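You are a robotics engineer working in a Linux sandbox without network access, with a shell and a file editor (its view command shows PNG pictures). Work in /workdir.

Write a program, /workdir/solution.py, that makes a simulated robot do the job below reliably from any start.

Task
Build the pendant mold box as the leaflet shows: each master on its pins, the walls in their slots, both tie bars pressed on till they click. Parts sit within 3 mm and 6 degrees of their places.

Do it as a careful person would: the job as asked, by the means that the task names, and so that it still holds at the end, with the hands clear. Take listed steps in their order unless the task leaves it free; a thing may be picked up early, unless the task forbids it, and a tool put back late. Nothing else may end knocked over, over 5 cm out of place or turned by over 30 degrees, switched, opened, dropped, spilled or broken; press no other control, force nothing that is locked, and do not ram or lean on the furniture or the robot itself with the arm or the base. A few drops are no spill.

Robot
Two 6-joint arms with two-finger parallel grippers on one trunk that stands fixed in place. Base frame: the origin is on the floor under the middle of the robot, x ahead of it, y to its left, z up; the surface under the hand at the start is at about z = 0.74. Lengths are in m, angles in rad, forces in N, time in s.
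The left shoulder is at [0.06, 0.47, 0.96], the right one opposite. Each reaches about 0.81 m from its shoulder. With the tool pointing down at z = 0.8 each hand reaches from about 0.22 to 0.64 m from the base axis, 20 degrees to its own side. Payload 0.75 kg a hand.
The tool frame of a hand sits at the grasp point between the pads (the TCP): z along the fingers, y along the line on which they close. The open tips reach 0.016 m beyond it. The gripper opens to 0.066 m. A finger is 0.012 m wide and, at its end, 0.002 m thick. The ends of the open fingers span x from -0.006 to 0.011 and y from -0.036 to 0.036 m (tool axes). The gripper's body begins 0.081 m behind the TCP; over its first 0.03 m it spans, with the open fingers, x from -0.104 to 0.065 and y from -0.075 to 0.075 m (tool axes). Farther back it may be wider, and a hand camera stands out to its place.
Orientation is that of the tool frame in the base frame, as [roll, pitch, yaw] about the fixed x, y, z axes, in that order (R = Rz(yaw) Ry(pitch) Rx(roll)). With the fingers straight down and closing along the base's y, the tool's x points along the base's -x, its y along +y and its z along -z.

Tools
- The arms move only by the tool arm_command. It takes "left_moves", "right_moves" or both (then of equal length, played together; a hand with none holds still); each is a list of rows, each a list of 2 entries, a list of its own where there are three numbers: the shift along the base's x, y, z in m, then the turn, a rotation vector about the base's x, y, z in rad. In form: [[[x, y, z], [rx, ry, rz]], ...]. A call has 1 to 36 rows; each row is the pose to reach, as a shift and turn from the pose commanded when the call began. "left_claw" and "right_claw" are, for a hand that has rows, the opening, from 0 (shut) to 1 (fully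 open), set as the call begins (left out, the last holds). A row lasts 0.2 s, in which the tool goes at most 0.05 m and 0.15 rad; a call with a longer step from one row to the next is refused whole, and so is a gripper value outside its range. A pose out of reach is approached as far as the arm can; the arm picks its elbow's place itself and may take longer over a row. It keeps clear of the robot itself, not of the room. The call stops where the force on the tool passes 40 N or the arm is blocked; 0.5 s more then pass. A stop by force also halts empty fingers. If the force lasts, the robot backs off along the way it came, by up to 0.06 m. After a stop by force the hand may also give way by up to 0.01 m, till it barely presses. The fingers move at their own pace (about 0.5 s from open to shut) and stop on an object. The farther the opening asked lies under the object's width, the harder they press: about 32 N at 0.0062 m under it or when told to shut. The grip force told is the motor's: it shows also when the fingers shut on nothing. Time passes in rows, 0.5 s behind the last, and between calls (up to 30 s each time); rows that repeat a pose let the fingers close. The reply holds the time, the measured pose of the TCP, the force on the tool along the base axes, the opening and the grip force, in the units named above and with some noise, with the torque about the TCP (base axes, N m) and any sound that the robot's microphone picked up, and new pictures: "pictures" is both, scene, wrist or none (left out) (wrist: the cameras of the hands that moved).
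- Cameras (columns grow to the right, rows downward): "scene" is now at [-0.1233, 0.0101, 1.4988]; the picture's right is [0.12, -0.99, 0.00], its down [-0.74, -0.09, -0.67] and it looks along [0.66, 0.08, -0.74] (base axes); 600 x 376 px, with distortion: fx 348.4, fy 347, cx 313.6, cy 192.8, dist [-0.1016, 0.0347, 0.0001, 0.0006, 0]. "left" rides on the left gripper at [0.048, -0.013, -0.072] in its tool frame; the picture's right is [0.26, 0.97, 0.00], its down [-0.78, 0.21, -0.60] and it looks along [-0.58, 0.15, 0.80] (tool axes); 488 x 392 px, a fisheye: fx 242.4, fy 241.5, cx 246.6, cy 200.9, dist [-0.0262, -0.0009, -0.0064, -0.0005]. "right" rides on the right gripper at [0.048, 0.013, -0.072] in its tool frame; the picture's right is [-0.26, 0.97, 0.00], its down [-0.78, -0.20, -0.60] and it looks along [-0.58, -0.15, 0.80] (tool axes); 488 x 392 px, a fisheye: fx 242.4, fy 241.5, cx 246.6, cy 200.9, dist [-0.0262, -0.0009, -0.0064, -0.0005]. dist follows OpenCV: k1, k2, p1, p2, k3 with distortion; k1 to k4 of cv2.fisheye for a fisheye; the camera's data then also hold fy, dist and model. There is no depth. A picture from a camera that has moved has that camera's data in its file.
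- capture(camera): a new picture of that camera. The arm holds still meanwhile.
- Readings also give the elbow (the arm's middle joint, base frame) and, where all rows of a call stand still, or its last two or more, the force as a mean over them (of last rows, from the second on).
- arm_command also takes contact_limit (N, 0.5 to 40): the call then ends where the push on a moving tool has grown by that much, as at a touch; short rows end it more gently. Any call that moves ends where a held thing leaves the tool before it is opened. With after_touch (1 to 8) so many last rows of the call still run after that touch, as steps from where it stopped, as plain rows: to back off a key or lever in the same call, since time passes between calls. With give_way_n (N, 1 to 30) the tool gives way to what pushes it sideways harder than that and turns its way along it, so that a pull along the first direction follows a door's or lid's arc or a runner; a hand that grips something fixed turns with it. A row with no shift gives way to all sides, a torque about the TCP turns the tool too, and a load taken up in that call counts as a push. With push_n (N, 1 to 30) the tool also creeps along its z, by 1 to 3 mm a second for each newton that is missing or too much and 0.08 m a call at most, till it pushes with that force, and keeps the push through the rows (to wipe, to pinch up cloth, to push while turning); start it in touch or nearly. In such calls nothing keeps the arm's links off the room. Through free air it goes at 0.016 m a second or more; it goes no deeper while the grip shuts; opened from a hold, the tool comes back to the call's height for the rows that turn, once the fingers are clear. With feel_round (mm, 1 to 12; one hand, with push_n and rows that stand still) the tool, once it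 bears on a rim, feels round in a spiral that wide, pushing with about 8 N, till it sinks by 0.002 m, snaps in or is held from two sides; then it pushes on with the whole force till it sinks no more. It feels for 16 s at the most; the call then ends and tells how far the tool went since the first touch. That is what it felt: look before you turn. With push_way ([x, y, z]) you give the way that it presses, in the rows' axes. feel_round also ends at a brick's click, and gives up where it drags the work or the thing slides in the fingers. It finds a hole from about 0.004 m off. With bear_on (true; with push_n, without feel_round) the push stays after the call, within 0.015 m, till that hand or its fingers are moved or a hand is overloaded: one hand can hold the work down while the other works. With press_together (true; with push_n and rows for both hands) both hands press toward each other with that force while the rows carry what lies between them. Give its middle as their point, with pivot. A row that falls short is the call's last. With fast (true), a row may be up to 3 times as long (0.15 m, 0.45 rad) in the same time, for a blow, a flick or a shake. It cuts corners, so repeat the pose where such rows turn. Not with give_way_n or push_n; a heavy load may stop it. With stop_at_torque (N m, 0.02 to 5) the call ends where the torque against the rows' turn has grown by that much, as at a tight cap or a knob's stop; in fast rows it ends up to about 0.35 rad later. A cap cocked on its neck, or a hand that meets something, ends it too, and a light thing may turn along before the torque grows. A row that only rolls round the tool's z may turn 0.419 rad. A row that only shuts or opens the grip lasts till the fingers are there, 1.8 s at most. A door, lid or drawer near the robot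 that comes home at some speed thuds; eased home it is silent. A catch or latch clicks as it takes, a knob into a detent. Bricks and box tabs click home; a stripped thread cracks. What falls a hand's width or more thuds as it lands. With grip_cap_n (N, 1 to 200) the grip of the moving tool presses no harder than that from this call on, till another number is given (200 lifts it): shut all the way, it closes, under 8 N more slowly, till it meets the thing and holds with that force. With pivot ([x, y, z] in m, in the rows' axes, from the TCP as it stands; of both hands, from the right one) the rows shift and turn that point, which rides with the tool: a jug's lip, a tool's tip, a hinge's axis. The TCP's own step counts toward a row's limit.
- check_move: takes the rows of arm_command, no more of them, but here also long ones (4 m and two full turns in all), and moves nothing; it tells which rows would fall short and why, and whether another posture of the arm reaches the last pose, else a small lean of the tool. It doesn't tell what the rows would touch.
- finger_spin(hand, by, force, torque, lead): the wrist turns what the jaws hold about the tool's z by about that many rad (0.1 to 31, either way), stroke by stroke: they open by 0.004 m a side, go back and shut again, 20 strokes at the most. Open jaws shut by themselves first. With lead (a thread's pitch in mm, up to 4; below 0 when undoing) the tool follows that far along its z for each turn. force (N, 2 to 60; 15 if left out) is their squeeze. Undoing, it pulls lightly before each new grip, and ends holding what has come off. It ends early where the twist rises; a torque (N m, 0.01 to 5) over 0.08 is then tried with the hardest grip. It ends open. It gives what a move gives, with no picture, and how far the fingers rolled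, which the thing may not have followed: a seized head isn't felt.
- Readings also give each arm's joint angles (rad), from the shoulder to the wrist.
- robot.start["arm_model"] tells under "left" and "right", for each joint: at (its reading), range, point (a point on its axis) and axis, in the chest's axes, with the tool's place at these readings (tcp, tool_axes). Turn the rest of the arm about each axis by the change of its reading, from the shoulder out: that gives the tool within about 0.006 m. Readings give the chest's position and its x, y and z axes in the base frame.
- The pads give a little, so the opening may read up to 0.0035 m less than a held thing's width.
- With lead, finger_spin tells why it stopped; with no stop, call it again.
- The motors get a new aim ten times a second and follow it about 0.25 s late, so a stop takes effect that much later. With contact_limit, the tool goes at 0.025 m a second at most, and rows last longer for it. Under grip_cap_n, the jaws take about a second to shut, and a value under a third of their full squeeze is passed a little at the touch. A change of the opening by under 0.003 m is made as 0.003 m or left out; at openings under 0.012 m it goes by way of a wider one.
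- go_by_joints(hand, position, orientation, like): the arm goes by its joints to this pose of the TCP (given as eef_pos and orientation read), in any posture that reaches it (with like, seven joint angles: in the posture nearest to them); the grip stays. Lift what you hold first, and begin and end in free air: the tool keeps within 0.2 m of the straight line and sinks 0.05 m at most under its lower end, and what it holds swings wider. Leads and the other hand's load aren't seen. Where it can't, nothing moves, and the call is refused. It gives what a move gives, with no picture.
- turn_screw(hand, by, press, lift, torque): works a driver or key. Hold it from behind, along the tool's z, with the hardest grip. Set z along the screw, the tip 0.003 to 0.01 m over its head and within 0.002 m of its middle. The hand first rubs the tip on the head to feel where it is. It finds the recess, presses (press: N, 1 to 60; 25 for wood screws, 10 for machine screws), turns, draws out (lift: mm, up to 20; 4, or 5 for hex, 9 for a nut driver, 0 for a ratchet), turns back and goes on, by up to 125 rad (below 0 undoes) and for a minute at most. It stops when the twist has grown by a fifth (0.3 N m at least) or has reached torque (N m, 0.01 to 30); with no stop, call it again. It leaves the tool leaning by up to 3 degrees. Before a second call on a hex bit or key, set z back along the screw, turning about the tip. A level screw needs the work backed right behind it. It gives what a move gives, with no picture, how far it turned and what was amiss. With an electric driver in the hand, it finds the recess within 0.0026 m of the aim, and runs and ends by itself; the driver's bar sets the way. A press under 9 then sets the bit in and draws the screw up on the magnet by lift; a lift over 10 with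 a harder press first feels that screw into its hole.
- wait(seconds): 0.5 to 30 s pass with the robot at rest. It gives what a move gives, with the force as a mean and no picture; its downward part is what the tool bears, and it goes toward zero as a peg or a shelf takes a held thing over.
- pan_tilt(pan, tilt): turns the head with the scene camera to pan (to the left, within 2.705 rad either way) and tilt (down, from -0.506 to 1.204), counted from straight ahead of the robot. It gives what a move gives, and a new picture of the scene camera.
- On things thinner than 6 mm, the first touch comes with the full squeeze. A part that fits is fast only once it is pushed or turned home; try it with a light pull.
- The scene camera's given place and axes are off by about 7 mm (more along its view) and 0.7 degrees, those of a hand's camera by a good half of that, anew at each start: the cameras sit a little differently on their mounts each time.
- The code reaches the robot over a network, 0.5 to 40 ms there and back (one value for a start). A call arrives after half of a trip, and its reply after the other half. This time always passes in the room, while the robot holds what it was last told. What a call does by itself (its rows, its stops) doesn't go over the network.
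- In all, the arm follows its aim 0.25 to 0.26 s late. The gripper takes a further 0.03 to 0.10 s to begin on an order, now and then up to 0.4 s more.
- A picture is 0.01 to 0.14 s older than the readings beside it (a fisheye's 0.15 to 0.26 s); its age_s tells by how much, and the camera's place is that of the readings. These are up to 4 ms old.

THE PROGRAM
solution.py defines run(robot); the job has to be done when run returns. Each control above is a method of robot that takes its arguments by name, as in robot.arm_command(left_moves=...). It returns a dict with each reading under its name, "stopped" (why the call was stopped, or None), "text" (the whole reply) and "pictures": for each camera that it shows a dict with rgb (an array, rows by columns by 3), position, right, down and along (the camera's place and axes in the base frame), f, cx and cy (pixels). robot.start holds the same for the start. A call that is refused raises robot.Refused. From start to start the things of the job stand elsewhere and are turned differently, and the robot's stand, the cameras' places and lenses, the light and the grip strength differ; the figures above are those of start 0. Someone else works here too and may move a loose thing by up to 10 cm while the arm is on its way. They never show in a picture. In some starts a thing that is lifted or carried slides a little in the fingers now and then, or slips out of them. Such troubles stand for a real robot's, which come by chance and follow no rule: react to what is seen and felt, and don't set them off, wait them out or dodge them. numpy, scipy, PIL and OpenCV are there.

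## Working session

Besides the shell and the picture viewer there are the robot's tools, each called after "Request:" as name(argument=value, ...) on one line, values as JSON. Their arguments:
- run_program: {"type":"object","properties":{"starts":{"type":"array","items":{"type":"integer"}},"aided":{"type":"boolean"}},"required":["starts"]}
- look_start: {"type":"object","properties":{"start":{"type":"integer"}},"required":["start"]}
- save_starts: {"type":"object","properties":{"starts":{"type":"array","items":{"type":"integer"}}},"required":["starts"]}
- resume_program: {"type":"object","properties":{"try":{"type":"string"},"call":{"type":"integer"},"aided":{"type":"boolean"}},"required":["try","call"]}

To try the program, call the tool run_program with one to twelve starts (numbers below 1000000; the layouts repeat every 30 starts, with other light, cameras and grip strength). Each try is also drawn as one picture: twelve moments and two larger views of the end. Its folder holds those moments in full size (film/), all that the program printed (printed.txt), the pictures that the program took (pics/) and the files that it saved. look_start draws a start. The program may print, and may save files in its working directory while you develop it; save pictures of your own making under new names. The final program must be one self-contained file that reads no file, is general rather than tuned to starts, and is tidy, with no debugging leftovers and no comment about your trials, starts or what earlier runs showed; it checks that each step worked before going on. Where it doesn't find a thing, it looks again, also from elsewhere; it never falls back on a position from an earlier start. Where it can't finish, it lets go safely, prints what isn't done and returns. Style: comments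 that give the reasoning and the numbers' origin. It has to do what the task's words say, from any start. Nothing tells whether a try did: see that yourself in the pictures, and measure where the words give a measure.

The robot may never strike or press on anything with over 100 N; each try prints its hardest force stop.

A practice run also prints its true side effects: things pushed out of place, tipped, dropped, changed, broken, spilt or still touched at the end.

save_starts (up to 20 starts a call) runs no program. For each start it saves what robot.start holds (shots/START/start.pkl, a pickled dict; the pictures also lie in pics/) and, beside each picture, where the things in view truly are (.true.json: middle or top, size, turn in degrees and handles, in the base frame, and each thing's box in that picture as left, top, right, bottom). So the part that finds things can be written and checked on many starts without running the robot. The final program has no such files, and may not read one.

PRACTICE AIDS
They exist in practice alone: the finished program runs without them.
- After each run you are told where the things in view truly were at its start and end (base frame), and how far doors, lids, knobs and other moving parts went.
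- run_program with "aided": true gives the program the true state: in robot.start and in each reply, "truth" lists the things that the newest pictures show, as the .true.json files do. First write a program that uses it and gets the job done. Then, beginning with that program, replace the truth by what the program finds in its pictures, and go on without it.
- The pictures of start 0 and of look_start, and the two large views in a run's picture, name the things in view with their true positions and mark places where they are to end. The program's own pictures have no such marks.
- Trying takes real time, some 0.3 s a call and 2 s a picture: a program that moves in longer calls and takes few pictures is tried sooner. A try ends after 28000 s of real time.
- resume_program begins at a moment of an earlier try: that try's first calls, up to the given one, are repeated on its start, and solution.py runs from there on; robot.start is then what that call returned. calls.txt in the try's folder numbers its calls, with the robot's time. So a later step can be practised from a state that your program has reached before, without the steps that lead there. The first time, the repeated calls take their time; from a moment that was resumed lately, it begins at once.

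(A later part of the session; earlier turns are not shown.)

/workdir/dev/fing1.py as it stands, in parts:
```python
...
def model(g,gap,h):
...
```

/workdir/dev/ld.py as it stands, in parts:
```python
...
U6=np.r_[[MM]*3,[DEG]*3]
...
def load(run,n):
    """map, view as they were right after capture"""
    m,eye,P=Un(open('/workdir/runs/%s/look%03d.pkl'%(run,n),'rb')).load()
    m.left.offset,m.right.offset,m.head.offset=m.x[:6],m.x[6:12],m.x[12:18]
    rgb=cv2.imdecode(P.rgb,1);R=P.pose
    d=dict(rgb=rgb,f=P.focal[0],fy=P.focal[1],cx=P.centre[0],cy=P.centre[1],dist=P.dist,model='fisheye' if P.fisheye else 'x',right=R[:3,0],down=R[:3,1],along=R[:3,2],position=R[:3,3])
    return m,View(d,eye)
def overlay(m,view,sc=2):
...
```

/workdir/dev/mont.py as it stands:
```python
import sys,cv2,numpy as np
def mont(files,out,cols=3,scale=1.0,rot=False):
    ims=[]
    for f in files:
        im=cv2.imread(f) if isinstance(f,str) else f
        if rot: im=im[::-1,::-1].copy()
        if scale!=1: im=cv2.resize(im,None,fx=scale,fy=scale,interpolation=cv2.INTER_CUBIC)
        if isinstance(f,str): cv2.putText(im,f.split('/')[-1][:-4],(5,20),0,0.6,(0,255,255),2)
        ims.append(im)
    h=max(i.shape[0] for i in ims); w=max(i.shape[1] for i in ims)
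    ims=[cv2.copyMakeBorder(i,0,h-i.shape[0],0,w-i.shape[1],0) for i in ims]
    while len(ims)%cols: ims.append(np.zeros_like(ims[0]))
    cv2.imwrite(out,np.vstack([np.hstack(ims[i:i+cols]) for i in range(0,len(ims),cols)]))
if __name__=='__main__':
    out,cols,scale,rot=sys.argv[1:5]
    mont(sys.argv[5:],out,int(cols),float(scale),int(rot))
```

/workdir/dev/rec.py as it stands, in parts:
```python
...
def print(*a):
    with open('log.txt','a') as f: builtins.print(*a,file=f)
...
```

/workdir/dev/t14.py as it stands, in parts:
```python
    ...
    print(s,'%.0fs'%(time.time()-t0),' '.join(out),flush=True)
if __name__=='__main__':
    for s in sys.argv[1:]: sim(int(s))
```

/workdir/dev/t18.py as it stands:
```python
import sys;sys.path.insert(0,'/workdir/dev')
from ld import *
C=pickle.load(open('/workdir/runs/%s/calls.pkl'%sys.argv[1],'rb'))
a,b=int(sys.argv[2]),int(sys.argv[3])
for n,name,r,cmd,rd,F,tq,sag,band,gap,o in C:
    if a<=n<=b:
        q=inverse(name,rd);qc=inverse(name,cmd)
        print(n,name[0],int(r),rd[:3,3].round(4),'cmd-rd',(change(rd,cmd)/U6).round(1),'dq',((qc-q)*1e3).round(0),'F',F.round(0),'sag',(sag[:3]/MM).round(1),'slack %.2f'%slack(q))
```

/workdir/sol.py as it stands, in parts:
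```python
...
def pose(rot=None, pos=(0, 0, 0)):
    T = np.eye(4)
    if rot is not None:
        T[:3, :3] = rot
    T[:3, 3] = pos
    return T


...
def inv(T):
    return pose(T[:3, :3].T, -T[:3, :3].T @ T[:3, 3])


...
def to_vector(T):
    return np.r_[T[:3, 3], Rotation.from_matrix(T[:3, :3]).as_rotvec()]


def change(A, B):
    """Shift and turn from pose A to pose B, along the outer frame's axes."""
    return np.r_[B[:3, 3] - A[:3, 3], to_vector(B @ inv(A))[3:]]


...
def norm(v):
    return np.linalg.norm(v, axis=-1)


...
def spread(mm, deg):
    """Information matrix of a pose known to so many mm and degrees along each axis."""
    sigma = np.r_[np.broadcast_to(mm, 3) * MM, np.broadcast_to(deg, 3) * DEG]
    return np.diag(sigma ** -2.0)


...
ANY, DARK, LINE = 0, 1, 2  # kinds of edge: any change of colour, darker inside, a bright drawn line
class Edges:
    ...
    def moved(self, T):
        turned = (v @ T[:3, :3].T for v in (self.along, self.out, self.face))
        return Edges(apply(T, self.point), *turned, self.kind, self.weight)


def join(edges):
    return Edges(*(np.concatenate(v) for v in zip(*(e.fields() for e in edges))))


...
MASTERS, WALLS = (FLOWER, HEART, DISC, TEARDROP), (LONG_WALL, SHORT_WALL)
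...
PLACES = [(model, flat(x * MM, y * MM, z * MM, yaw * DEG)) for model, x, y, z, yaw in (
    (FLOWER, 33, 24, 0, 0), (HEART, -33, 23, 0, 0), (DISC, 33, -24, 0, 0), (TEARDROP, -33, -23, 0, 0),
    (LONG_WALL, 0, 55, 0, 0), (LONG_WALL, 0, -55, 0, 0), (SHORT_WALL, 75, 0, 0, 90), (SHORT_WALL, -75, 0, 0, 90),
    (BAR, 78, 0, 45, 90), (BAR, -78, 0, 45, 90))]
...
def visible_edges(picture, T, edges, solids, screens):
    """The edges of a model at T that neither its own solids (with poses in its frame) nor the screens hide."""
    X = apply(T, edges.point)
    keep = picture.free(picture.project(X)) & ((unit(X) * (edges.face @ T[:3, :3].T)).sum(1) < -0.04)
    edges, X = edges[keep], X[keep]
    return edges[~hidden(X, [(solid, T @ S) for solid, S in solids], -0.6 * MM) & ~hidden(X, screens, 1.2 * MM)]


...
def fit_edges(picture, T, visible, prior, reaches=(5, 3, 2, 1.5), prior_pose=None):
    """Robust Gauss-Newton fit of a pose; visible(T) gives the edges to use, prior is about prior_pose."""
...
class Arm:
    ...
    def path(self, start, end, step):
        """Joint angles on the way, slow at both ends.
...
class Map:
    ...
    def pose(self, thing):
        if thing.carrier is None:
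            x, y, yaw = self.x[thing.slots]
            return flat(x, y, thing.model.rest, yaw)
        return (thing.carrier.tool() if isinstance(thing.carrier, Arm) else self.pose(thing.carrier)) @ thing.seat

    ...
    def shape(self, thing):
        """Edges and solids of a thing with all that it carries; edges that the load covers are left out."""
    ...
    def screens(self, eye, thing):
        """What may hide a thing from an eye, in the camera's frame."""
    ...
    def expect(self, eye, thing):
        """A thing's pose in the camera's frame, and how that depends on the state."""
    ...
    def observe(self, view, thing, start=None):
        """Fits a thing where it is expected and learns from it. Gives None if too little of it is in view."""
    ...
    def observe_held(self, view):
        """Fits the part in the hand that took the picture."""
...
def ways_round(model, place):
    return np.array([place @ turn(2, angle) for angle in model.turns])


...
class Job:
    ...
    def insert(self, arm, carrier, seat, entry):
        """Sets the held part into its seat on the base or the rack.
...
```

```bash
cd /workdir && sed -n '/INSERT\[3[6-9]/,/TROUBLE\[452/p' runs/018_start1/log.txt | grep -v "^  L" | cut -c1-120 | head -50;  sed -n '/INSERT\[4[6-9]/,/TROUBLE\[541/p' runs/018_start4/log.txt | cut -c1-150 | head -32
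```

```text
INSERT[386] left tie bar
  hover[393] [-0.6 -1.  15.5  0.6 -0.2  0.1] lag0.0 F[-2.  1. -1.] gap21.0
  down[394] [ 0.9 -1.1 10.4  0.  -0.3 -0.2] lag2.3 F[-0.  1.  3.] gap21.0
  down[395] [-0.1 -0.2  4.2  0.  -0.3 -0.2] lag0.2 F[ 2. -1.  0.] gap21.0
  down[396] [ 0.5 -0.7  3.6 -0.1 -0.5 -0.2] lag3.5 F[-1.  0.  6.] gap21.0
  down[397] [ 0.7 -0.9  3.4 -0.2 -0.6 -0.2] lag7.3 F[-4.  2. 10.] gap21.0
  borne[398] [ 0.2 -0.9  3.9 -1.  -0.3 -0.2] lag7.3 F[-4.  2. 10.] gap21.0
  hover[403] [ 0.1 -0.3 14.5 -0.4 -0.  -0.1] lag0.0 F[-0.  0. -0.] gap21.0
  down[404] [ 1.1 -0.7 11.1 -0.2 -0.4 -0.2] lag3.0 F[-1.  1.  0.] gap21.0
  down[405] [ 0.4 -0.9  6.3 -0.5 -0.7 -0.2] lag2.1 F[ 1. -1.  1.] gap21.0
  down[406] [ 0.7 -1.3  4.2 -0.4 -0.5 -0.2] lag4.1 F[-2.  2.  5.] gap21.0
  down[407] [ 1.2 -1.6  4.  -0.4 -0.7 -0.2] lag7.9 F[-2.  1. 10.] gap21.0
  borne[408] [ 0.  -0.8  4.  -0.8 -0.4 -0.2] lag7.9 F[-2.  1. 10.] gap21.0
  hover[412] [ 1.2  0.1 15.2 -0.2 -0.2  0.1] lag0.0 F[ 2. -1.  0.] gap21.0
  down[413] [ 2.1 -0.2 13.8 -0.2 -0.6  0.1] lag5.7 F[-1.  1. 10.] gap21.0
  borne[414] [ 2.3 -0.3 13.7  0.  -0.3  0.1] lag5.7 F[-1.  1. 10.] gap21.0
  hover[419] [ 1.  -0.9 16.3 -0.1 -0.3 -0. ] lag0.0 F[ 3. -1. -0.] gap21.0
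  down[420] [-0.8 -0.5  7.3 -0.2 -0.1 -0.1] lag-0.7 F[ 0. -0.  2.] gap21.0
  down[421] [-0.8 -0.7  4.1 -0.3 -0.1 -0. ] lag0.1 F[ 3. -1.  2.] gap21.0
  down[422] [-0.1 -1.   3.8 -0.4 -0.3 -0. ] lag3.7 F[-1.  1.  6.] gap21.0
  down[423] [ 0.  -1.1  3.6 -0.4 -0.3 -0. ] lag7.5 F[-3.  1. 10.] gap21.0
  borne[424] [-0.1 -0.9  4.1 -0.3 -0.2 -0. ] lag7.5 F[-3.  1. 10.] gap21.0
  hover[429] [ 0.4  0.1 13.9 -0.1 -0.  -0. ] lag0.0 F[ 0.  1. -0.] gap21.0
  down[430] [-0.5 -0.5  8.  -0.3 -0.3 -0.1] lag-0.0 F[ 1. -1.  2.] gap21.0
  down[431] [-0.5 -0.6  4.2 -0.4 -0.4 -0.1] lag0.1 F[1. 0. 3.] gap21.0
  down[432] [-0.  -0.8  4.1 -0.4 -0.5 -0.1] lag4.0 F[-3.  2.  8.] gap21.0
  borne[433] [-0.2 -0.4  4.1  0.1 -0.5 -0.1] lag4.0 F[-3.  2.  8.] gap21.0
  hover[437] [-0.4  0.  15.2  0.7  0.  -0.2] lag0.0 F[-0.  1. -0.] gap21.0
  down[438] [-0.7 -0.9 10.6  0.1 -0.1 -0. ] lag2.6 F[-4.  3.  5.] gap21.0
  down[439] [-1.1 -0.8  4.1  0.2  0.   0. ] lag0.1 F[ 0. -1.  0.] gap21.0
  down[440] [-0.9 -1.1  3.6  0.1  0.   0. ] lag3.6 F[-2.  1.  9.] gap21.0
  down[441] [-0.7 -1.2  3.4 -0.  -0.2  0. ] lag7.3 F[-3.  2. 14.] gap21.0
  borne[442] [-0.1 -1.2  4.5 -2.4 -0.1  0.1] lag7.3 F[-3.  2. 14.] gap21.0
  hover[446] [ 0.1  0.7 13.6  0.  -0.2  0.1] lag0.0 F[ 3. -2. -0.] gap21.0
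  down[447] [-1.  -0.5 10.7 -0.  -0.   0.1] lag2.7 F[-5.  2.  4.] gap21.0
  down[448] [-1.4 -0.9  4.6 -0.   0.2  0. ] lag0.6 F[ 0. -0.  1.] gap21.0
  down[449] [-1.  -0.9  4.1 -0.   0.1  0. ] lag4.1 F[-1.  1.  8.] gap21.0
  borne[450] [-0.3 -1.2  4.8 -1.5  0.1  0.1] lag4.1 F[-1.  1.  8.] gap21.0
TROUBLE[452] the tie bar did not go in
```

```bash
cd /workdir && cat > dev/st.py <<'E'
import sys,re,glob,numpy as np,collections
np.set_printoptions(linewidth=200,suppress=True)
S=collections.defaultdict(list)
for f in sorted(glob.glob('/workdir/runs/%s*/log.txt'%sys.argv[1])):
    for l in open(f):
        if l.startswith('INSERT'): kind=l.split()[2]
        m=re.match(r'  borne\[(\d+)\] \[(.*?)\]',l)
        if m: S[kind].append([float(v) for v in m.group(2).split()]+[int(re.search(r'start(\d+)',f).group(1))])
for k,v in S.items():
    v=np.array(v);e={'long':44,'short':44,'tie':11}.get(k,7);ok=v[:,2]<e/2+.5
    print('%-8s in %2d mean'%(k,ok.sum()),v[ok,:6].mean(0).round(1),'sd',v[ok,:6].std(0).round(1),'| rim',v[~ok,2].round(0))
    if len(sys.argv)>2: print('     ',' '.join('%d:%.1f'%(r[6],r[2]) for r in v[ok]))
E
python3 dev/st.py 018 1; sed -n '/^INSERT\[[45]/,/TROUBLE\[541/p' runs/018_start4/log.txt | sed -n '/TROUBLE\[445/,$p' | cut -c1-190 | head -36
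```

```text
flower   in  6 mean [ 0.5 -0.2 -0.7 -0.1 -0.2 -0.1] sd [0.6 0.5 0.2 0.4 0.4 0.2] | rim [5. 6.]
      1:-0.3 16:-0.7 2:-0.9 3:-0.7 4:-1.0 5:-0.8
heart    in  5 mean [ 0.4 -0.3 -0.6  0.1 -0.  -0.2] sd [0.4 0.4 0.2 0.7 0.5 0.2] | rim [6.]
      1:-0.8 2:-0.2 3:-0.6 4:-0.5 5:-0.9
disc     in  5 mean [ 0.8 -0.5 -1.   0.   0.   0. ] sd [0.6 1.1 0.5 0.5 0.5 0.2] | rim []
      1:-1.5 2:-0.4 3:-0.9 4:-0.6 5:-1.7
teardrop in  5 mean [ 1.1  0.2 -0.8  0.  -0.4 -0.2] sd [0.9 0.8 1.1 0.7 1.1 0.5] | rim [6. 6.]
      1:-1.3 2:-1.4 3:0.8 4:0.1 5:-2.2
long     in 13 mean [ 0.5 -0.4 -0.6 -0.7 -0.1 -0.1] sd [0.7 1.3 2.3 2.2 1.3 0.7] | rim []
      1:-3.6 1:0.5 2:-3.5 2:-1.2 2:-0.5 3:-2.1 3:0.2 4:-2.2 4:-1.7 5:-2.6 5:3.8 5:2.5 5:2.6
short    in 10 mean [ 0.5 -0.4 -2.6 -0.3 -0.  -0.2] sd [1.3 0.8 1.5 0.8 1.1 0.4] | rim [38. 39. 45.]
      1:-3.5 1:-2.0 2:-2.8 2:-2.2 3:-2.6 3:-5.5 4:-3.4 4:-3.4 5:-0.6 5:-0.0
tie      in 24 mean [ 0.1 -0.8  2.9 -0.6 -0.3 -0.2] sd [0.4 0.9 1.9 0.8 0.3 0.3] | rim [ 8. 14.  6.  9.  7. 10.  7.  8. 10.  8.]
      1:1.4 1:3.9 1:4.0 1:4.1 1:4.1 1:4.5 1:4.8 1:2.7 2:1.1 2:0.9 3:-0.8 3:0.7 4:0.3 4:4.7 4:4.4 4:4.6 4:3.0 4:4.5 4:4.2 4:3.9 4:5.8 4:2.3 5:0.9 5:-0.4
```

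```bash
cd /workdir && awk '/^INSERT.*tie/{c++} c==2' runs/018_start4/log.txt | cut -c1-190 | head -24; grep -B14 "held thing left" runs/018_start4/log.txt | cut -c1-150|head -20; awk '/^INSERT.*long/{c++} c==2' runs/018_start5/log.txt | grep -v "down.*lag-\?[01]\." | cut -c1-170 | sed 's/seen:[a-z,]* //; s/| base.*//' | head -60
```

```text
INSERT[458] left tie bar
  L131[462] l 0.7s seen:ba,ti | held tie b sh0.84 d[ 0.6  0.   0.1 -0.4  1.1  0.2] | base n803 sh0.92 m4 d[ 2.5  1.9  2.3 -0.8 -0.2  0.1]
  L132[464] l 0.6s seen:ba,ti | held tie b sh0.80 d[-0.5  0.  -0.2 -0.7 -1.1 -0.4] | base n900 sh0.92 m7 d[-1.8  1.1  0.8 -0.4  0.1  0.2]
  L133[469] l 1.1s seen:ba,ti | held tie b sh0.74/0.74 d[0.5 0.1 0.3 0.4 1.  0.2] | base n810 sh0.88 m5 d[ 1.5 -0.9 -1.  -0.4 -0.2  0.2]
  hover[469] [ 0.3  0.4 14.9 -0.8  0.1  0.2] lag0.0 F[ 5. -2. -2.] gap21.0
  down[470] [ 0.8 -0.6 11.6 -0.3 -0.3  0. ] lag3.5 F[-4.  4. -0.] gap21.0
  down[471] [ 0.7 -0.3  9.5 -0.3 -0.3  0.2] lag5.4 F[0. 1. 6.] gap21.0
  down[472] [ 0.7 -0.3  9.4 -0.3 -0.3  0.2] lag9.3 F[-3.  2. 10.] gap21.0
  L134[473] l 1.4s seen:ba,ti | held tie b sh0.78/0.80 d[-1.3  0.4 -0.6  0.7 -1.8 -0.8] | base n742 sh0.85 m1 d[-0.3  0.1 -0.2 -0.2  0.   0.1]
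  borne[473] [ 0.8 -1.8  9.1  1.4  0.6 -0.6] lag9.3 F[-3.  2. 10.] gap21.0
  L135[475] l 0.6s seen:ba,ti | held tie b sh0.81 d[-0.4  0.1 -0.1  0.5 -0.9 -0.2] | base n831 sh0.91 m0 d[ 0.1 -0.1  0.3 -0.1 -0.1 -0. ]
  L136[479] l 1.3s seen:ba,ti | held tie b sh0.75/0.76 d[ 0.1  0.3  0.   1.   0.3 -0. ] | base n780 sh0.90 m1 d[ 0.7 -0.9  0.5 -0.2 -0.1 -0. ]
  hover[479] [-1.5  0.4 14.1 -0.3  1.2  0. ] lag0.0 F[ 0. -0. -1.] gap21.0
  down[480] [-0.3 -1.3  7.7 -0.3 -0.1 -0.1] lag-0.4 F[ 3. -1. -1.] gap21.0
  down[481] [-0.4 -1.5  5.8 -0.2 -0.3 -0.1] lag1.8 F[-0.  2.  4.] gap21.0
  down[482] [-0.3 -1.5  5.6 -0.2 -0.3 -0.2] lag5.6 F[-3.  4.  6.] gap21.0
  L137[483] l 1.0s seen:ba,ti | held tie b sh0.82 d[-0.1  0.   0.1 -0.3  0.1 -0.1] | base n703 sh0.84 m1 d[-0.9  0.6 -1.1 -0.   0.1  0.1]
  borne[483] [ 0.4 -1.9  7.  -0.3 -0.8 -0.2] lag5.6 F[-3.  4.  6.] gap21.0
  L138[485] l 0.7s seen:ba,ti | held tie b sh0.80 d[-0.3 -0.1 -0.1 -0.2 -0.4 -0.1] | base n797 sh0.92 m1 d[ 0.4  0.1  0.6 -0.1 -0.1 -0. ]
  L139[489] l 1.4s seen:ba,ti | held tie b sh0.77/0.76 d[ 0.6 -0.1  0.2 -0.5  1.2  0.2] | base n796 sh0.90 m2 d[ 0.4 -0.8 -0.2 -0.1 -0.   0.1]
  L140[491] l 1.4s seen:ba,ti | held tie b sh0.76/0.80 d[-0.2 -0.1 -0.1 -0.4 -0.4 -0. ] | base n785 sh0.90 m0 d[ 0.1  0.  -0.1 -0.  -0.1  0.1]
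  hover[491] [ 0.6  0.3 14.6  0.5 -0.4  0.3] lag0.0 F[ 0. -1.  1.] gap21.0
  down[492] [ 1.5 -1.4 11.4 -0.3 -0.4  0.2] lag3.3 F[-4.  2.  3.] gap21.0
  down[493] [ 1.5 -1.7 10.  -0.4 -0.4  0.2] lag5.8 F[-1.  1.  8.] gap21.0
  press[410] [ 1.9 -2.7  6.5 -0.8 -0.8  0.1] lag0.0 F[0. 0. 5.] gap0.0
  press[411] [-0.6  0.5 -2.3  0.3  0.2  0.2] lag0.0 F[ 1. -1. 12.] gap0.0
  press[412] [ -3.2   2.8 -10.7   1.1   1.    0.2] lag0.0 F[-0.  0. 15.] gap0.0
   [413] heard: snap | -
PICK[415] right tie bar at [ 0.648 -0.18 ] merit 6.5 lean 22 width 22
  L120[418] r 0.5s seen:ti | 
  L121[420] r 0.1s seen:ti | 
  L122[425] r 1.3s seen:ti | held tie b sh0.73/0.73 d[ 0.4 -0.2 -1.3 -2.2  0.7 -1.3]
SET_DOWN[425] right tie bar
  L123[427] r 2.1s seen:ba,ti | held tie b sh0.75/0.75 d[-0.1 -0.4  0.  -2.3 -0.4 -0.1] | base n1097 sh0.87 m2 d[ 1.3  0.2  2.8  0.6  0.4 -0. ]
  L124[433] r 0.6s seen:ba,ti | 
PICK[433] left tie bar at [ 0.402 -0.039] merit 3.3 lean 18 width 22
  L125[438] l 0.7s seen:ba,ti | 
  L126[441] l 0.2s seen:ba,ti | 
   [445] stopped in row 8 (left hand): the held thing left the tool; the commanded pose is now the measured one | S
INSERT[243] left long wall
  L70[247] l 0.5s | held long  sh0.86 d[-0.2 -0.2  0.1 -0.3  0.2  0.1] 
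  L71[249] l 0.7s | held long  sh0.89 d[-1.1 -0.   0.4  0.1 -0.1 -0. ] 
  L72[254] l 0.7s | held long  sh0.83 d[-0.9 -0.1  0.5 -0.   0.1  0. ] 
  L73[256] l 0.6s | held long  sh0.86 d[-2.2  0.4 -4.4 -0.1  1.4  0.1] 
  L74[261] l 0.5s | held long  sh0.83 d[-2.9 -0.2  2.   0.1  1.   0. ] 
  hover[261] [ 3.1  1.9 52.4  0.7 -0.6  0.1] lag0.0 F[ 1.  0. -0.] gap3.9
  down[262] [ 2.7 -0.7 44.  -0.3 -0.4  0.4] lag2.7 F[ 2. -1.  1.] gap3.9
  down[263] [ 2.8 -0.5 42.3 -0.2 -0.3  0.4] lag5.0 F[-0.  1.  3.] gap3.9
  down[264] [ 3.6 -1.1 37.5 -0.3 -0.4  0.3] lag4.2 F[0. 2. 4.] gap3.9
  L75[265] l 1.1s | held long  sh0.70/0.90 d[ 8.6 -0.1  3.5 -0.1 -6.1  0. ] 
  L76[267] l 0.3s | held long  sh0.92 d[-0.   0.   0.1  0.   0.   0.1] 
  L77[271] l 0.8s | held long  sh0.87 d[ 0.1 -0.1 -0.6 -0.1 -0.5 -0.2] 
  hover[271] [-0.4 -0.1 50.2 -0.6  0.1 -0.3] lag0.0 F[-1.  0. -1.] gap3.9
  down[272] [ 1.   0.2 44.7 -0.1  0.1  0. ] lag3.4 F[-4.  7.  3.] gap3.9
  down[273] [ 0.7  0.4 42.5 -0.2  0.2  0.1] lag5.2 F[-2.  4.  6.] gap3.9
  down[274] [ 1.   1.5 36.9 -0.   0.2  0.2] lag3.6 F[-2.  4.  4.] gap3.9
  L78[275] l 0.7s | held long  sh0.85 d[ 1.2 -0.4  3.7 -0.2 -2.9 -0.2] 
  L79[277] l 0.3s | held long  sh0.89 d[ 0.4  0.2 -0.3  0.2 -0.3  0.3] 
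  L80[279] l 0.5s | held long  sh0.83 d[ 0.1 -0.  -0.6 -0.1 -0.7 -0.1] 
  hover[279] [-0.8 -0.4 49.3 -0.9  0.4 -0.3] lag0.0 F[-0.  1. -1.] gap3.9
  down[280] [ 0.7 -2.5 46.5 -0.4 -0.2 -0.1] lag5.1 F[-4.  5.  5.] gap3.9
  down[281] [ 0.5 -1.6 42.7 -0.4 -0.2 -0.1] lag5.2 F[-1.  2.  4.] gap3.9
  down[282] [ 0.8 -1.1 38.5 -0.3 -0.1 -0.1] lag5.1 F[-1.  2.  4.] gap3.9
  L81[283] l 0.6s | held long  sh0.83 d[ 0.9  0.5 -1.7 -0.3 -3.3  0.6] 
  L82[285] l 0.7s | held long  sh0.91 d[ 1.7 -0.4  4.5  0.2 -1.7 -0.3] 
  L83[290] l 0.5s | held long  sh0.87 d[-0.2 -0.  -0.   0.1 -0.2 -0.2] 
  L84[293] l 0.7s | held long  sh0.85 d[ 0.1  0.1 -0.4  0.1 -0.4 -0. ] 
  hover[293] [-0.2  0.3 47.7 -0.5  0.2 -0.1] lag0.0 F[ 1. -2. -1.] gap3.9
  L85[296] l 0.7s | held long  sh0.80 d[ 0.8 -0.1  1.4 -0.1 -1.4 -0.1] 
  down[300] [ 0.9  0.4  5.7 -1.2 -0.  -0.1] lag3.1 F[-0.  0.  6.] gap3.9
  down[301] [ 1.2  0.2  5.3 -1.2 -0.  -0. ] lag6.7 F[-2.  1.  8.] gap3.9
  L86[302] l 1.1s | held long  sh0.76/0.75 d[ 0.2 -0.2 -0.6 -0.6  0.4  0. ] 
  borne[302] [ 0.1 -1.   3.8 -0.9  0.3  0.2] lag6.7 F[-2.  1.  8.] gap3.9
  L87[304] l 0.7s | held long  sh0.87 d[-1.  -0.  -0.2  0.4  1.2 -0.2] 
  L88[309] l 0.7s | held long  sh0.86 d[ 0.1  0.3 -0.4  0.3 -0.5  0.3] 
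  L89[311] l 0.7s | held long  sh0.83 d[-0.  -0.   0.2 -0.   0.2  0. ] 
  hover[311] [ 0.4  1.1 48.9  0.   0.1  0.1] lag0.0 F[-1. -1. -1.] gap3.9
  down[312] [ 0.8  0.4 45.7 -0.2 -0.1  0. ] lag4.3 F[1. 1. 4.] gap3.9
  down[313] [ 0.9  1.8 39.5  0.2  0.1  0.1] lag2.2 F[-1.  3.  3.] gap3.9
  down[314] [ 1.4  2.7 31.8  0.3  0.1  0.1] lag3.6 F[-1.  2.  6.] gap3.9
  L90[315] l 1.0s | held long  sh0.62/0.76 d[ 3.7 -0.1  3.6 -0.3 -9.  -0.1] 
  L91[317] l 0.8s | held long  sh0.84 d[ 0.2  0.1  0.2  0.3  0.4 -0.1] 
  L92[322] l 0.9s | held long  sh0.81 d[0.  0.2 0.6 0.2 0.5 0.2] 
  L93[324] l 1.0s | held long  sh0.78/0.77 d[ 0.  -0.1  0.1 -0.   0.1 -0. ] 
  hover[324] [ 0.2 -0.4 47.4 -0.  -0.1  0.1] lag0.0 F[ 3. -4. -1.] gap3.9
  down[326] [ 0.8  0.4 35.2  0.1  0.2 -0.1] lag-2.1 F[ 4. -2.  0.] gap3.9
  L94[327] l 0.7s | held long  sh0.80 d[-0.   0.1 -0.2  0.1 -0.2  0. ] 
  down[330] [ 1.4 -0.2 12.2 -0.5 -0.1 -0.2] lag2.0 F[ 1. -1.  2.] gap3.9
  down[331] [ 1.4 -0.1  5.7 -0.1 -0.2 -0.1] lag4.6 F[-2.  3.  6.] gap3.9
  down[332] [ 1.6 -0.3  4.8 -0.2 -0.3 -0.1] lag7.7 F[-3.  4.  9.] gap3.9
  L95[333] l 1.2s | held long  sh0.78/0.79 d[-0.1 -0.3 -0.7 -0.8 -0.2  0.1] 
  borne[333] [-0.2 -0.1  2.5 -0.   0.6 -0.1] lag7.7 F[-3.  4.  9.] gap3.9
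TROUBLE[335] a pose is out of the left arm's reach
PICK[336] left long wall at [0.411 0.043] merit 4.0 lean 0 width 5
  L96[338] l 0.6s | 
  L97[340] l 0.4s | 
  L98[345] l 0.5s | held long  sh0.88 d[-1.6  0.5 -4.3 -0.   0.8 -0.1] 
```

```bash
cd /workdir && python3 dev/mont.py v/a.png 2 0.8 0 runs/018_start4/look133.jpg runs/018_start4/look137.jpg runs/018_start5/look072.jpg runs/018_start5/look074.jpg
```

```text
(no output)
```

View /workdir/v/a.png

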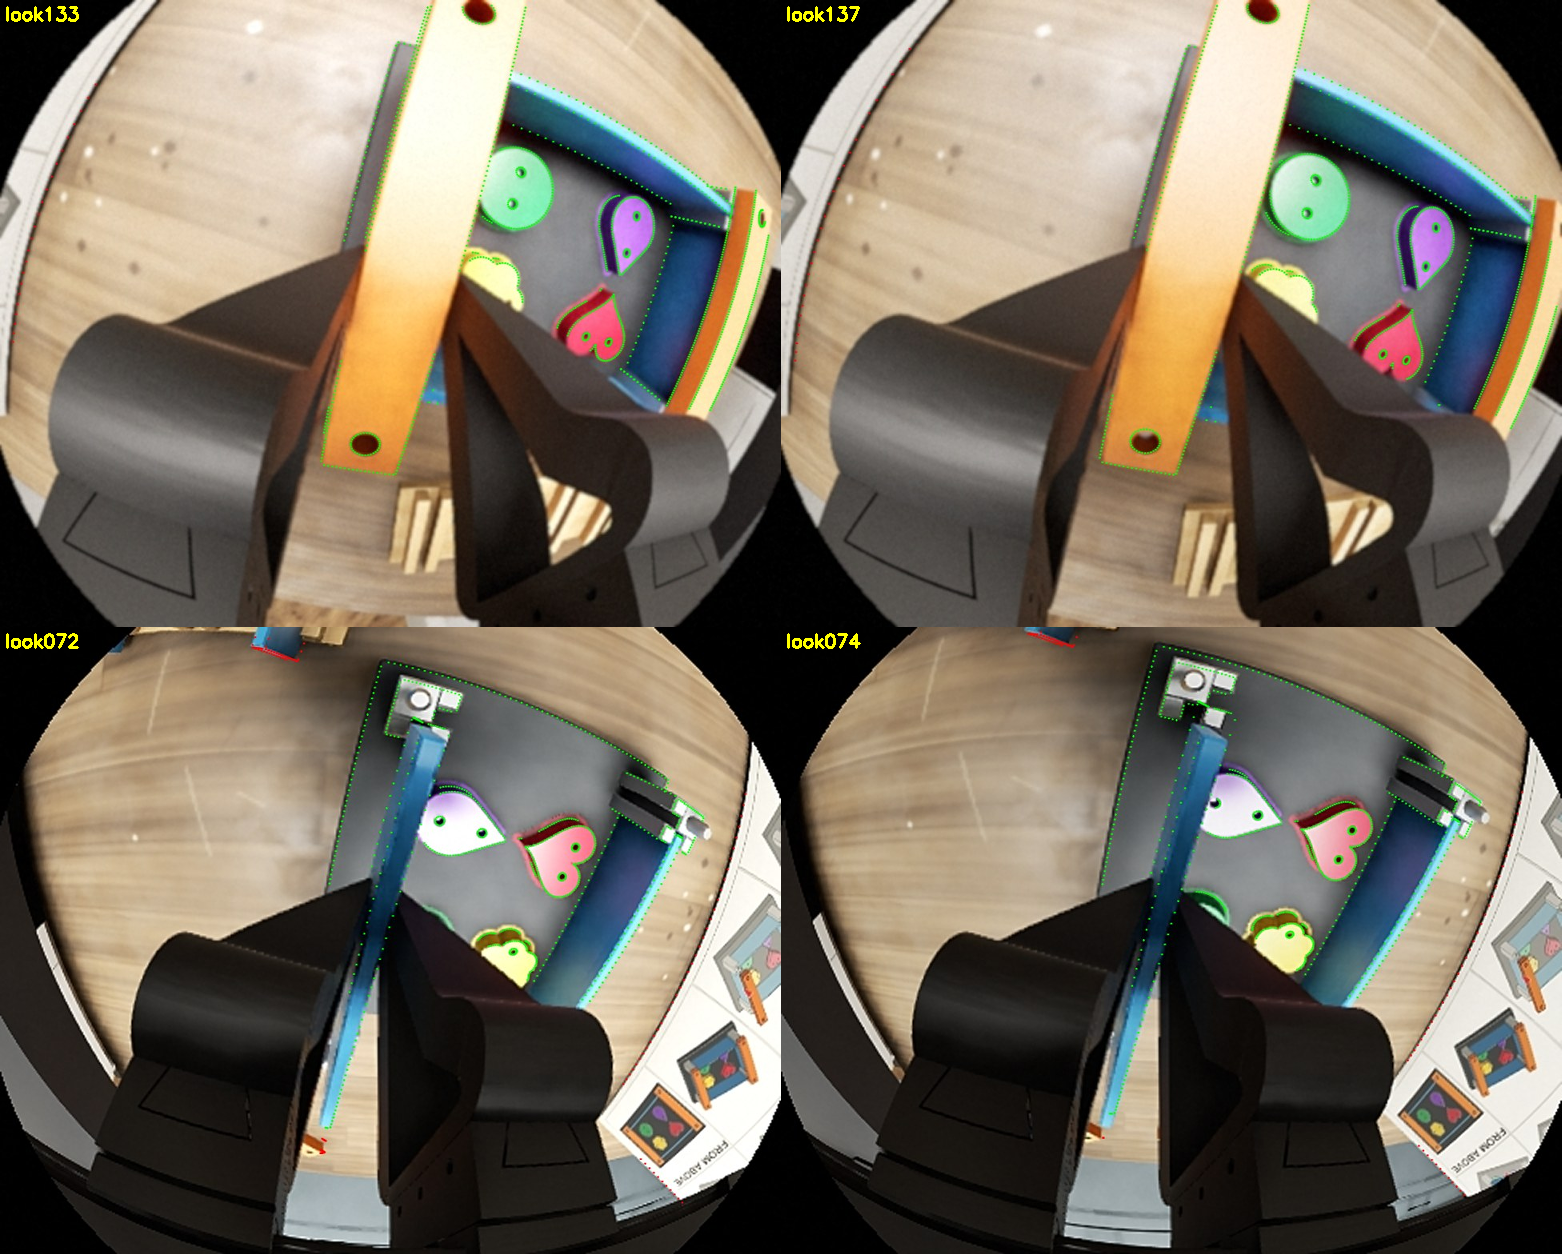

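```bash
cd /workdir && grep -E "L1[12][0-9]\[(398|408|424|433)\]" runs/018_start1/log.txt | cut -c1-200; cat > dev/t21.py <<'E'
import sys;sys.path.insert(0,'/workdir/dev')
from ld import *
run,n=sys.argv[1],int(sys.argv[2])
m,v=load(run,n);arm=v.eye;part=arm.held
m.observe_held(v);m.observe(v,m.base)
im=overlay(m,v,3);cv2.imwrite('/workdir/v/a.png',im[:1000,400:])
print('in hand',(to_vector(part.seat@inv(pose(part.seat[:3,:3].round())))/U6).round(1))
E
python3 dev/t21.py 018_start1 $(grep -E "^  L[0-9]*\[424\]" runs/018_start1/log.txt | sed 's/  L\([0-9]*\).*/\1/')
```

```text
  L112[408] l 0.1s seen:ba,ti | held tie b sh0.96 d[-0.   0.1  0.1  0.6 -0.1  0. ] | base n385 sh0.92 m4 d[ 1.1  1.4  0.2  0.1 -0.1 -0. ]
  L118[424] l 0.1s seen:ba,ti | held tie b sh0.95 d[ 0.   0.1  0.1 -0.  -0.1  0. ] | base n391 sh0.93 m1 d[ 0.4  0.2 -0.4 -0.1 -0.1 -0. ]
  L121[433] l 0.1s seen:ba,ti | held tie b sh0.93 d[ 0.  -0.1 -0.  -0.5 -0.   0. ] | base n397 sh0.92 m0 d[ 0.2  0.2 -0.1  0.   0.1  0.1]
in hand [-11.5  -0.4  20.8   1.    0.9   0.1]
```

View /workdir/v/a.png

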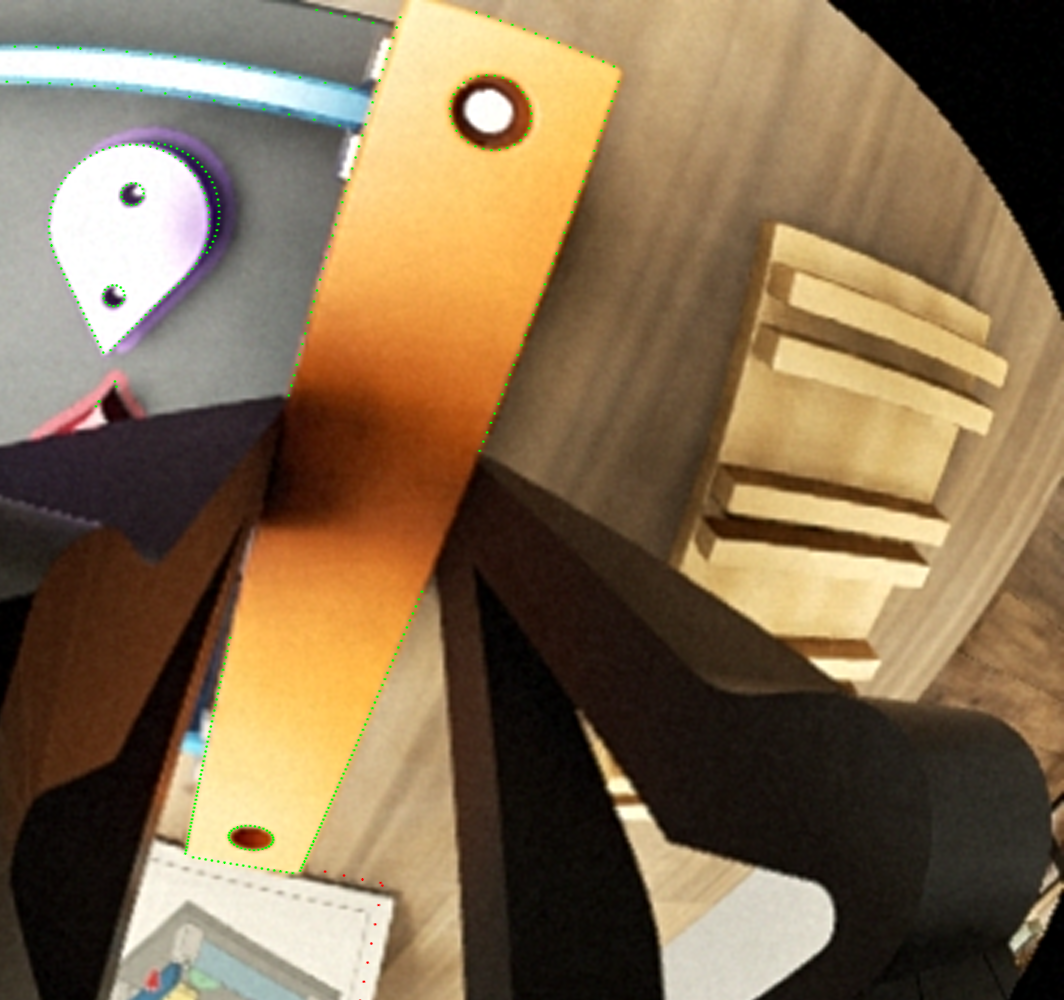

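```bash
cd /workdir && cat > dev/t22.py <<'E'
import sys,re,glob;sys.path.insert(0,'/workdir/dev')
from ld import *
def cases(pat,kinds):
    for f in sorted(glob.glob('/workdir/runs/%s*/log.txt'%pat)):
        for l in open(f):
            if l.startswith('INSERT'): kind=l.split()[2]
            m=re.match(r'  L(\d+)\[',l)
            if m: n=int(m.group(1))
            m=re.match(r'  borne\[(\d+)\] \[(.*?)\]',l)
            if m and kind in kinds: yield f.split('/')[-2],n,np.array([float(v) for v in m.group(2).split()])
def seat_of(m,part):
    S=[s for k,p in PLACES if k is part.model for s in ways_round(k,p)]
    return min(S,key=lambda s:norm(change(m.pose(m.base)@s,m.pose(part))*[1,1,1,.05,.05,.05]))
if __name__=='__main__':
  for run,n in (('018_start1',118),('018_start4',137),('018_start2',int(sys.argv[1]))):
    m,v=load(run,n);arm=v.eye;part=arm.held
    m.observe_held(v);seat=seat_of(m,part);Tp=inv(arm.mount)@part.seat
    T,H=m.expect(arm,m.base);C=H@m.P@H.T
    print(run,n,'prior sd',(np.sqrt(np.diag(C))/U6).round(1),'off',(to_vector(inv(T@seat)@Tp)/U6).round(1))
    edges,solids=m.shape(m.base);scr=m.screens(arm,m.base)
    groups={'all':edges,'plate':m.base.model.edges[m.base.model.edges.kind!=LINE],'masters':join([p.model.edges.moved(p.seat) for p in m.load(m.base) if p.model in MASTERS]),
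      'walls':join([p.model.edges.moved(p.seat) for p in m.load(m.base) if p.model in WALLS])}
    groups['pl+ma']=join([groups['plate'],groups['masters']])
    for g,e in groups.items():
        f=fit_edges(v.picture,T,lambda at:visible_edges(v.picture,at,e,solids,scr),spread(5,2),(3,2,1.5,1.5))
        print('  %-8s n%3d sh%.2f'%(g,f.count,f.share),(to_vector(inv(f.T@seat)@Tp)/U6).round(1))
E
python3 - <<'E'
import sys;sys.path.insert(0,'/workdir/dev')
from t22 import *
print([(r[4:],n,d[2]) for r,n,d in cases('018',['tie'])])
E
python3 dev/t22.py $(python3 -c "
import sys;sys.path.insert(0,'/workdir/dev')
from t22 import *
print([n for r,n,d in cases('018_start2',['tie'])][0])")
```

```text
[('start1', 90, np.float64(8.3)), ('start1', 94, np.float64(1.4)), ('start1', 109, np.float64(3.9)), ('start1', 112, np.float64(4.0)), ('start1', 115, np.float64(13.7)), ('start1', 118, np.float64(4.1)), ('start1', 121, np.float64(4.1)), ('start1', 124, np.float64(4.5)), ('start1', 127, np.float64(4.8)), ('start1', 132, np.float64(2.7)), ('start2', 116, np.float64(1.1)), ('start2', 131, np.float64(0.9)), ('start3', 94, np.float64(6.0)), ('start3', 97, np.float64(-0.8)), ('start3', 107, np.float64(0.7)), ('start4', 116, np.float64(0.3)), ('start4', 134, np.float64(9.1)), ('start4', 137, np.float64(7.0)), ('start4', 141, np.float64(9.9)), ('start4', 144, np.float64(4.7)), ('start4', 149, np.float64(4.4)), ('start4', 152, np.float64(4.6)), ('start4', 155, np.float64(6.6)), ('start4', 160, np.float64(3.0)), ('start4', 163, np.float64(4.5)), ('start4', 166, np.float64(4.2)), ('start4', 169, np.float64(7.6)), ('start4', 172, np.float64(9.8)), ('start4', 175, np.float64(7.6)), ('start4', 179, np.float64(3.9)), ('start4', 184, np.float64(5.8)), ('start4', 188, np.float64(2.3)), ('start5',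 141, np.float64(0.9)), ('start5', 156, np.float64(-0.4))]
018_start1 118 prior sd [1.2 1.2 1.5 0.2 0.2 0.2] off [ 0.   1.2  3.7  0.4  0.2 -0. ]
  all      n392 sh0.94 [0.3 0.9 4.4 0.3 0.3 0. ]
  plate    n  0 sh0.00 [ 0.   1.2  3.7  0.4  0.2 -0. ]
  masters  n337 sh0.94 [ 0.1  0.8  3.8  0.5  0.2 -0. ]
  walls    n 50 sh0.87 [ 0.3  1.7  3.4  0.1  0.6 -0.2]
  pl+ma    n342 sh0.94 [0.1 0.9 4.2 0.3 0.1 0. ]
018_start4 137 prior sd [1.4 1.2 1.5 0.2 0.3 0.3] off [-1.5  0.5  5.7 -0.5  0.3 -0.2]
  all      n705 sh0.84 [-2.2 -0.2  7.  -0.7  0.3 -0.3]
  plate    n 65 sh0.79 [ 0.5  1.8 10.4 -1.9  0.3  0.2]
  masters  n406 sh0.92 [-2.  -0.6  8.  -0.9  0.4 -0.3]
  walls    n130 sh0.93 [-2.  -3.1  6.3  0.3  0.  -0.1]
  pl+ma    n435 sh0.87 [-2.2 -0.5  6.6 -0.4  0.4 -0.4]
018_start2 116 prior sd [1.5 1.2 1.8 0.2 0.2 0.2] off [ 1.3 -0.   1.7 -0.3 -0.4  0.1]
  all      n678 sh0.84 [ 1.5 -0.1  1.3 -0.4  0.1  0.3]
  plate    n104 sh0.77 [ 1.   0.1  0.1  0.1 -0.6  0. ]
  masters  n499 sh0.95 [ 1.  -0.   0.8 -0.3 -0.6  0.2]
  walls    n151 sh0.86 [ 0.9 -1.   2.  -0.1  0.3  0.1]
  pl+ma    n587 sh0.92 [ 0.8  0.   0.9 -0.4 -0.7  0. ]
```

```bash
cd /workdir && python3 dev/t18.py 018_start1 344 348 | cut -c1-44,112-135; python3 dev/t18.py 018_start1 477 481| cut -c1-44,112-135;  grep -E "LATCH|press|snap|TROUBLE\[67" runs/018_start4/log.txt | tail -16 | cut -c1-100; python3 dev/t18.py 018_start4 660 683 | awk '{print $1,$4,$5,$6,$7}' | tr '\n' ';'
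```

```text
344 l 1 [0.5322 0.0269 0.8355] cmd-rd [ 3.4 1.] sag [-0.5  1.3 -2. ]
345 l 1 [0.532  0.0269 0.8355] cmd-rd [-1.  9.] sag [-0.5  1.3 -2. ]
346 l 1 [0.5319 0.0271 0.8352] cmd-rd [ -3.7  2. 12.] sag [-0.5  1.3
347 l 1 [0.5321 0.0275 0.8342] cmd-rd [ -9.3 -3. 18.] sag [-0.5  1.3
348 l 1 [0.5317 0.0274 0.835 ] cmd-rd [ 4.1  -2.  3.] sag [-0.5  1.3
477 l 1 [0.5266 0.1817 0.8329] cmd-rd [ 2.6 8.] sag [-1.   1.1 -3.8]
478 l 1 [0.5261 0.182  0.833 ] cmd-rd [ 0.1 5.] sag [-1.   1.1 -3.8]
479 l 1 [0.5261 0.182  0.8328] cmd-rd [-3.8 0.] sag [-1.   1.1 -3.8]
480 l 1 [0.526  0.1819 0.832 ] cmd-rd [ -6.7 -2. 16.] sag [-1.   1.1
481 l 1 [0.5259 0.1818 0.8324] cmd-rd [ 4.7  -2.  1.] sag [-1.   1.1
LATCH[404]
  press[410] [ 1.9 -2.7  6.5 -0.8 -0.8  0.1] lag0.0 F[0. 0. 5.] gap0.0
  press[411] [-0.6  0.5 -2.3  0.3  0.2  0.2] lag0.0 F[ 1. -1. 12.] gap0.0
  press[412] [ -3.2   2.8 -10.7   1.1   1.    0.2] lag0.0 F[-0.  0. 15.] gap0.0
   [413] heard: snap | -
LATCH[654]
  press[665] [ -1.9   4.6 -10.1   0.5   1.4   0.3] lag0.0 F[ 0. -1.  8.] gap0.0
  press[666] [ -5.8   5.9 -22.    1.2   2.6   0.2] lag0.0 F[ 1. -1. 13.] gap0.0
  press[667] [-10.2   7.7 -34.1   1.9   3.8   0.3] lag0.0 F[-1.  2. 16.] gap0.0
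  press[668] [-14.9  11.7 -47.    3.1   5.2   0.5] lag0.0 F[ 1.  0. 22.] gap0.0
  press[669] [-19.1  15.8 -59.    4.    6.6   0.4] lag0.0 F[ 3. -3. 29.] gap0.0
TROUBLE[672] the tie bar did not click
LATCH[673]
  press[680] [ -1.7   5.8 -11.9  -1.4  -0.2  -0.8] lag0.0 F[ 1. -0.  6.] gap0.0
  press[681] [ -5.3   8.9 -24.4  -0.6   1.1  -0.7] lag0.0 F[-1.  0. 11.] gap0.0
   [682] heard: snap | -
660 [0.5592 0.1025 0.8482] cmd-rd;661 [0.5574 0.1036 0.8464] cmd-rd;662 [0.5577 0.1022 0.8447] cmd-rd;664 [0.5583 0.1015 0.8335] cmd-rd;665 [0.5582 0.1013 0.8332] cmd-rd;666 [0.5571 0.1013 0.8324] cmd-rd;667 [0.5571 0.1013 0.8323] cmd-rd;668 [0.5572 0.1014 0.832 ];669 [0.5569 0.1009 0.8316] cmd-rd;670 [0.5571 0.1009 0.8315] cmd-rd;671 [0.5564 0.1013 0.8338] cmd-rd;672 [0.5573 0.1035 0.8515] cmd-rd;673 [0.5572 0.1045 0.8809] cmd-rd;675 [0.5632 0.1083 0.8799] cmd-rd;677 [0.5638 0.1051 0.8416] cmd-rd;679 [0.5664 0.1053 0.8333] cmd-rd;680 [0.5661 0.1055 0.8331] cmd-rd;681 [0.5659 0.1057 0.8328] cmd-rd;682 [0.5657 0.1057 0.8316] cmd-rd;683 [0.5657 0.1056 0.8327] cmd-rd;
```

```bash
cd /workdir && python3 - <<'E'
import sys;sys.path.insert(0,'/workdir/dev')
from ld import *
ims=[]
for run,n in (('018_start1',133),('018_start1',134),('018_start4',189),('018_start4',190)):
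    m,v=load(run,n);m.observe(v,m.base)
    im=overlay(m,v,2);cv2.imwrite('/tmp/o%d.png'%len(ims),im);ims.append(1)
E
python3 dev/mont.py v/a.png 2 0.75 0 /tmp/o0.png /tmp/o1.png /tmp/o2.png /tmp/o3.png
```

```text
(no output)
```

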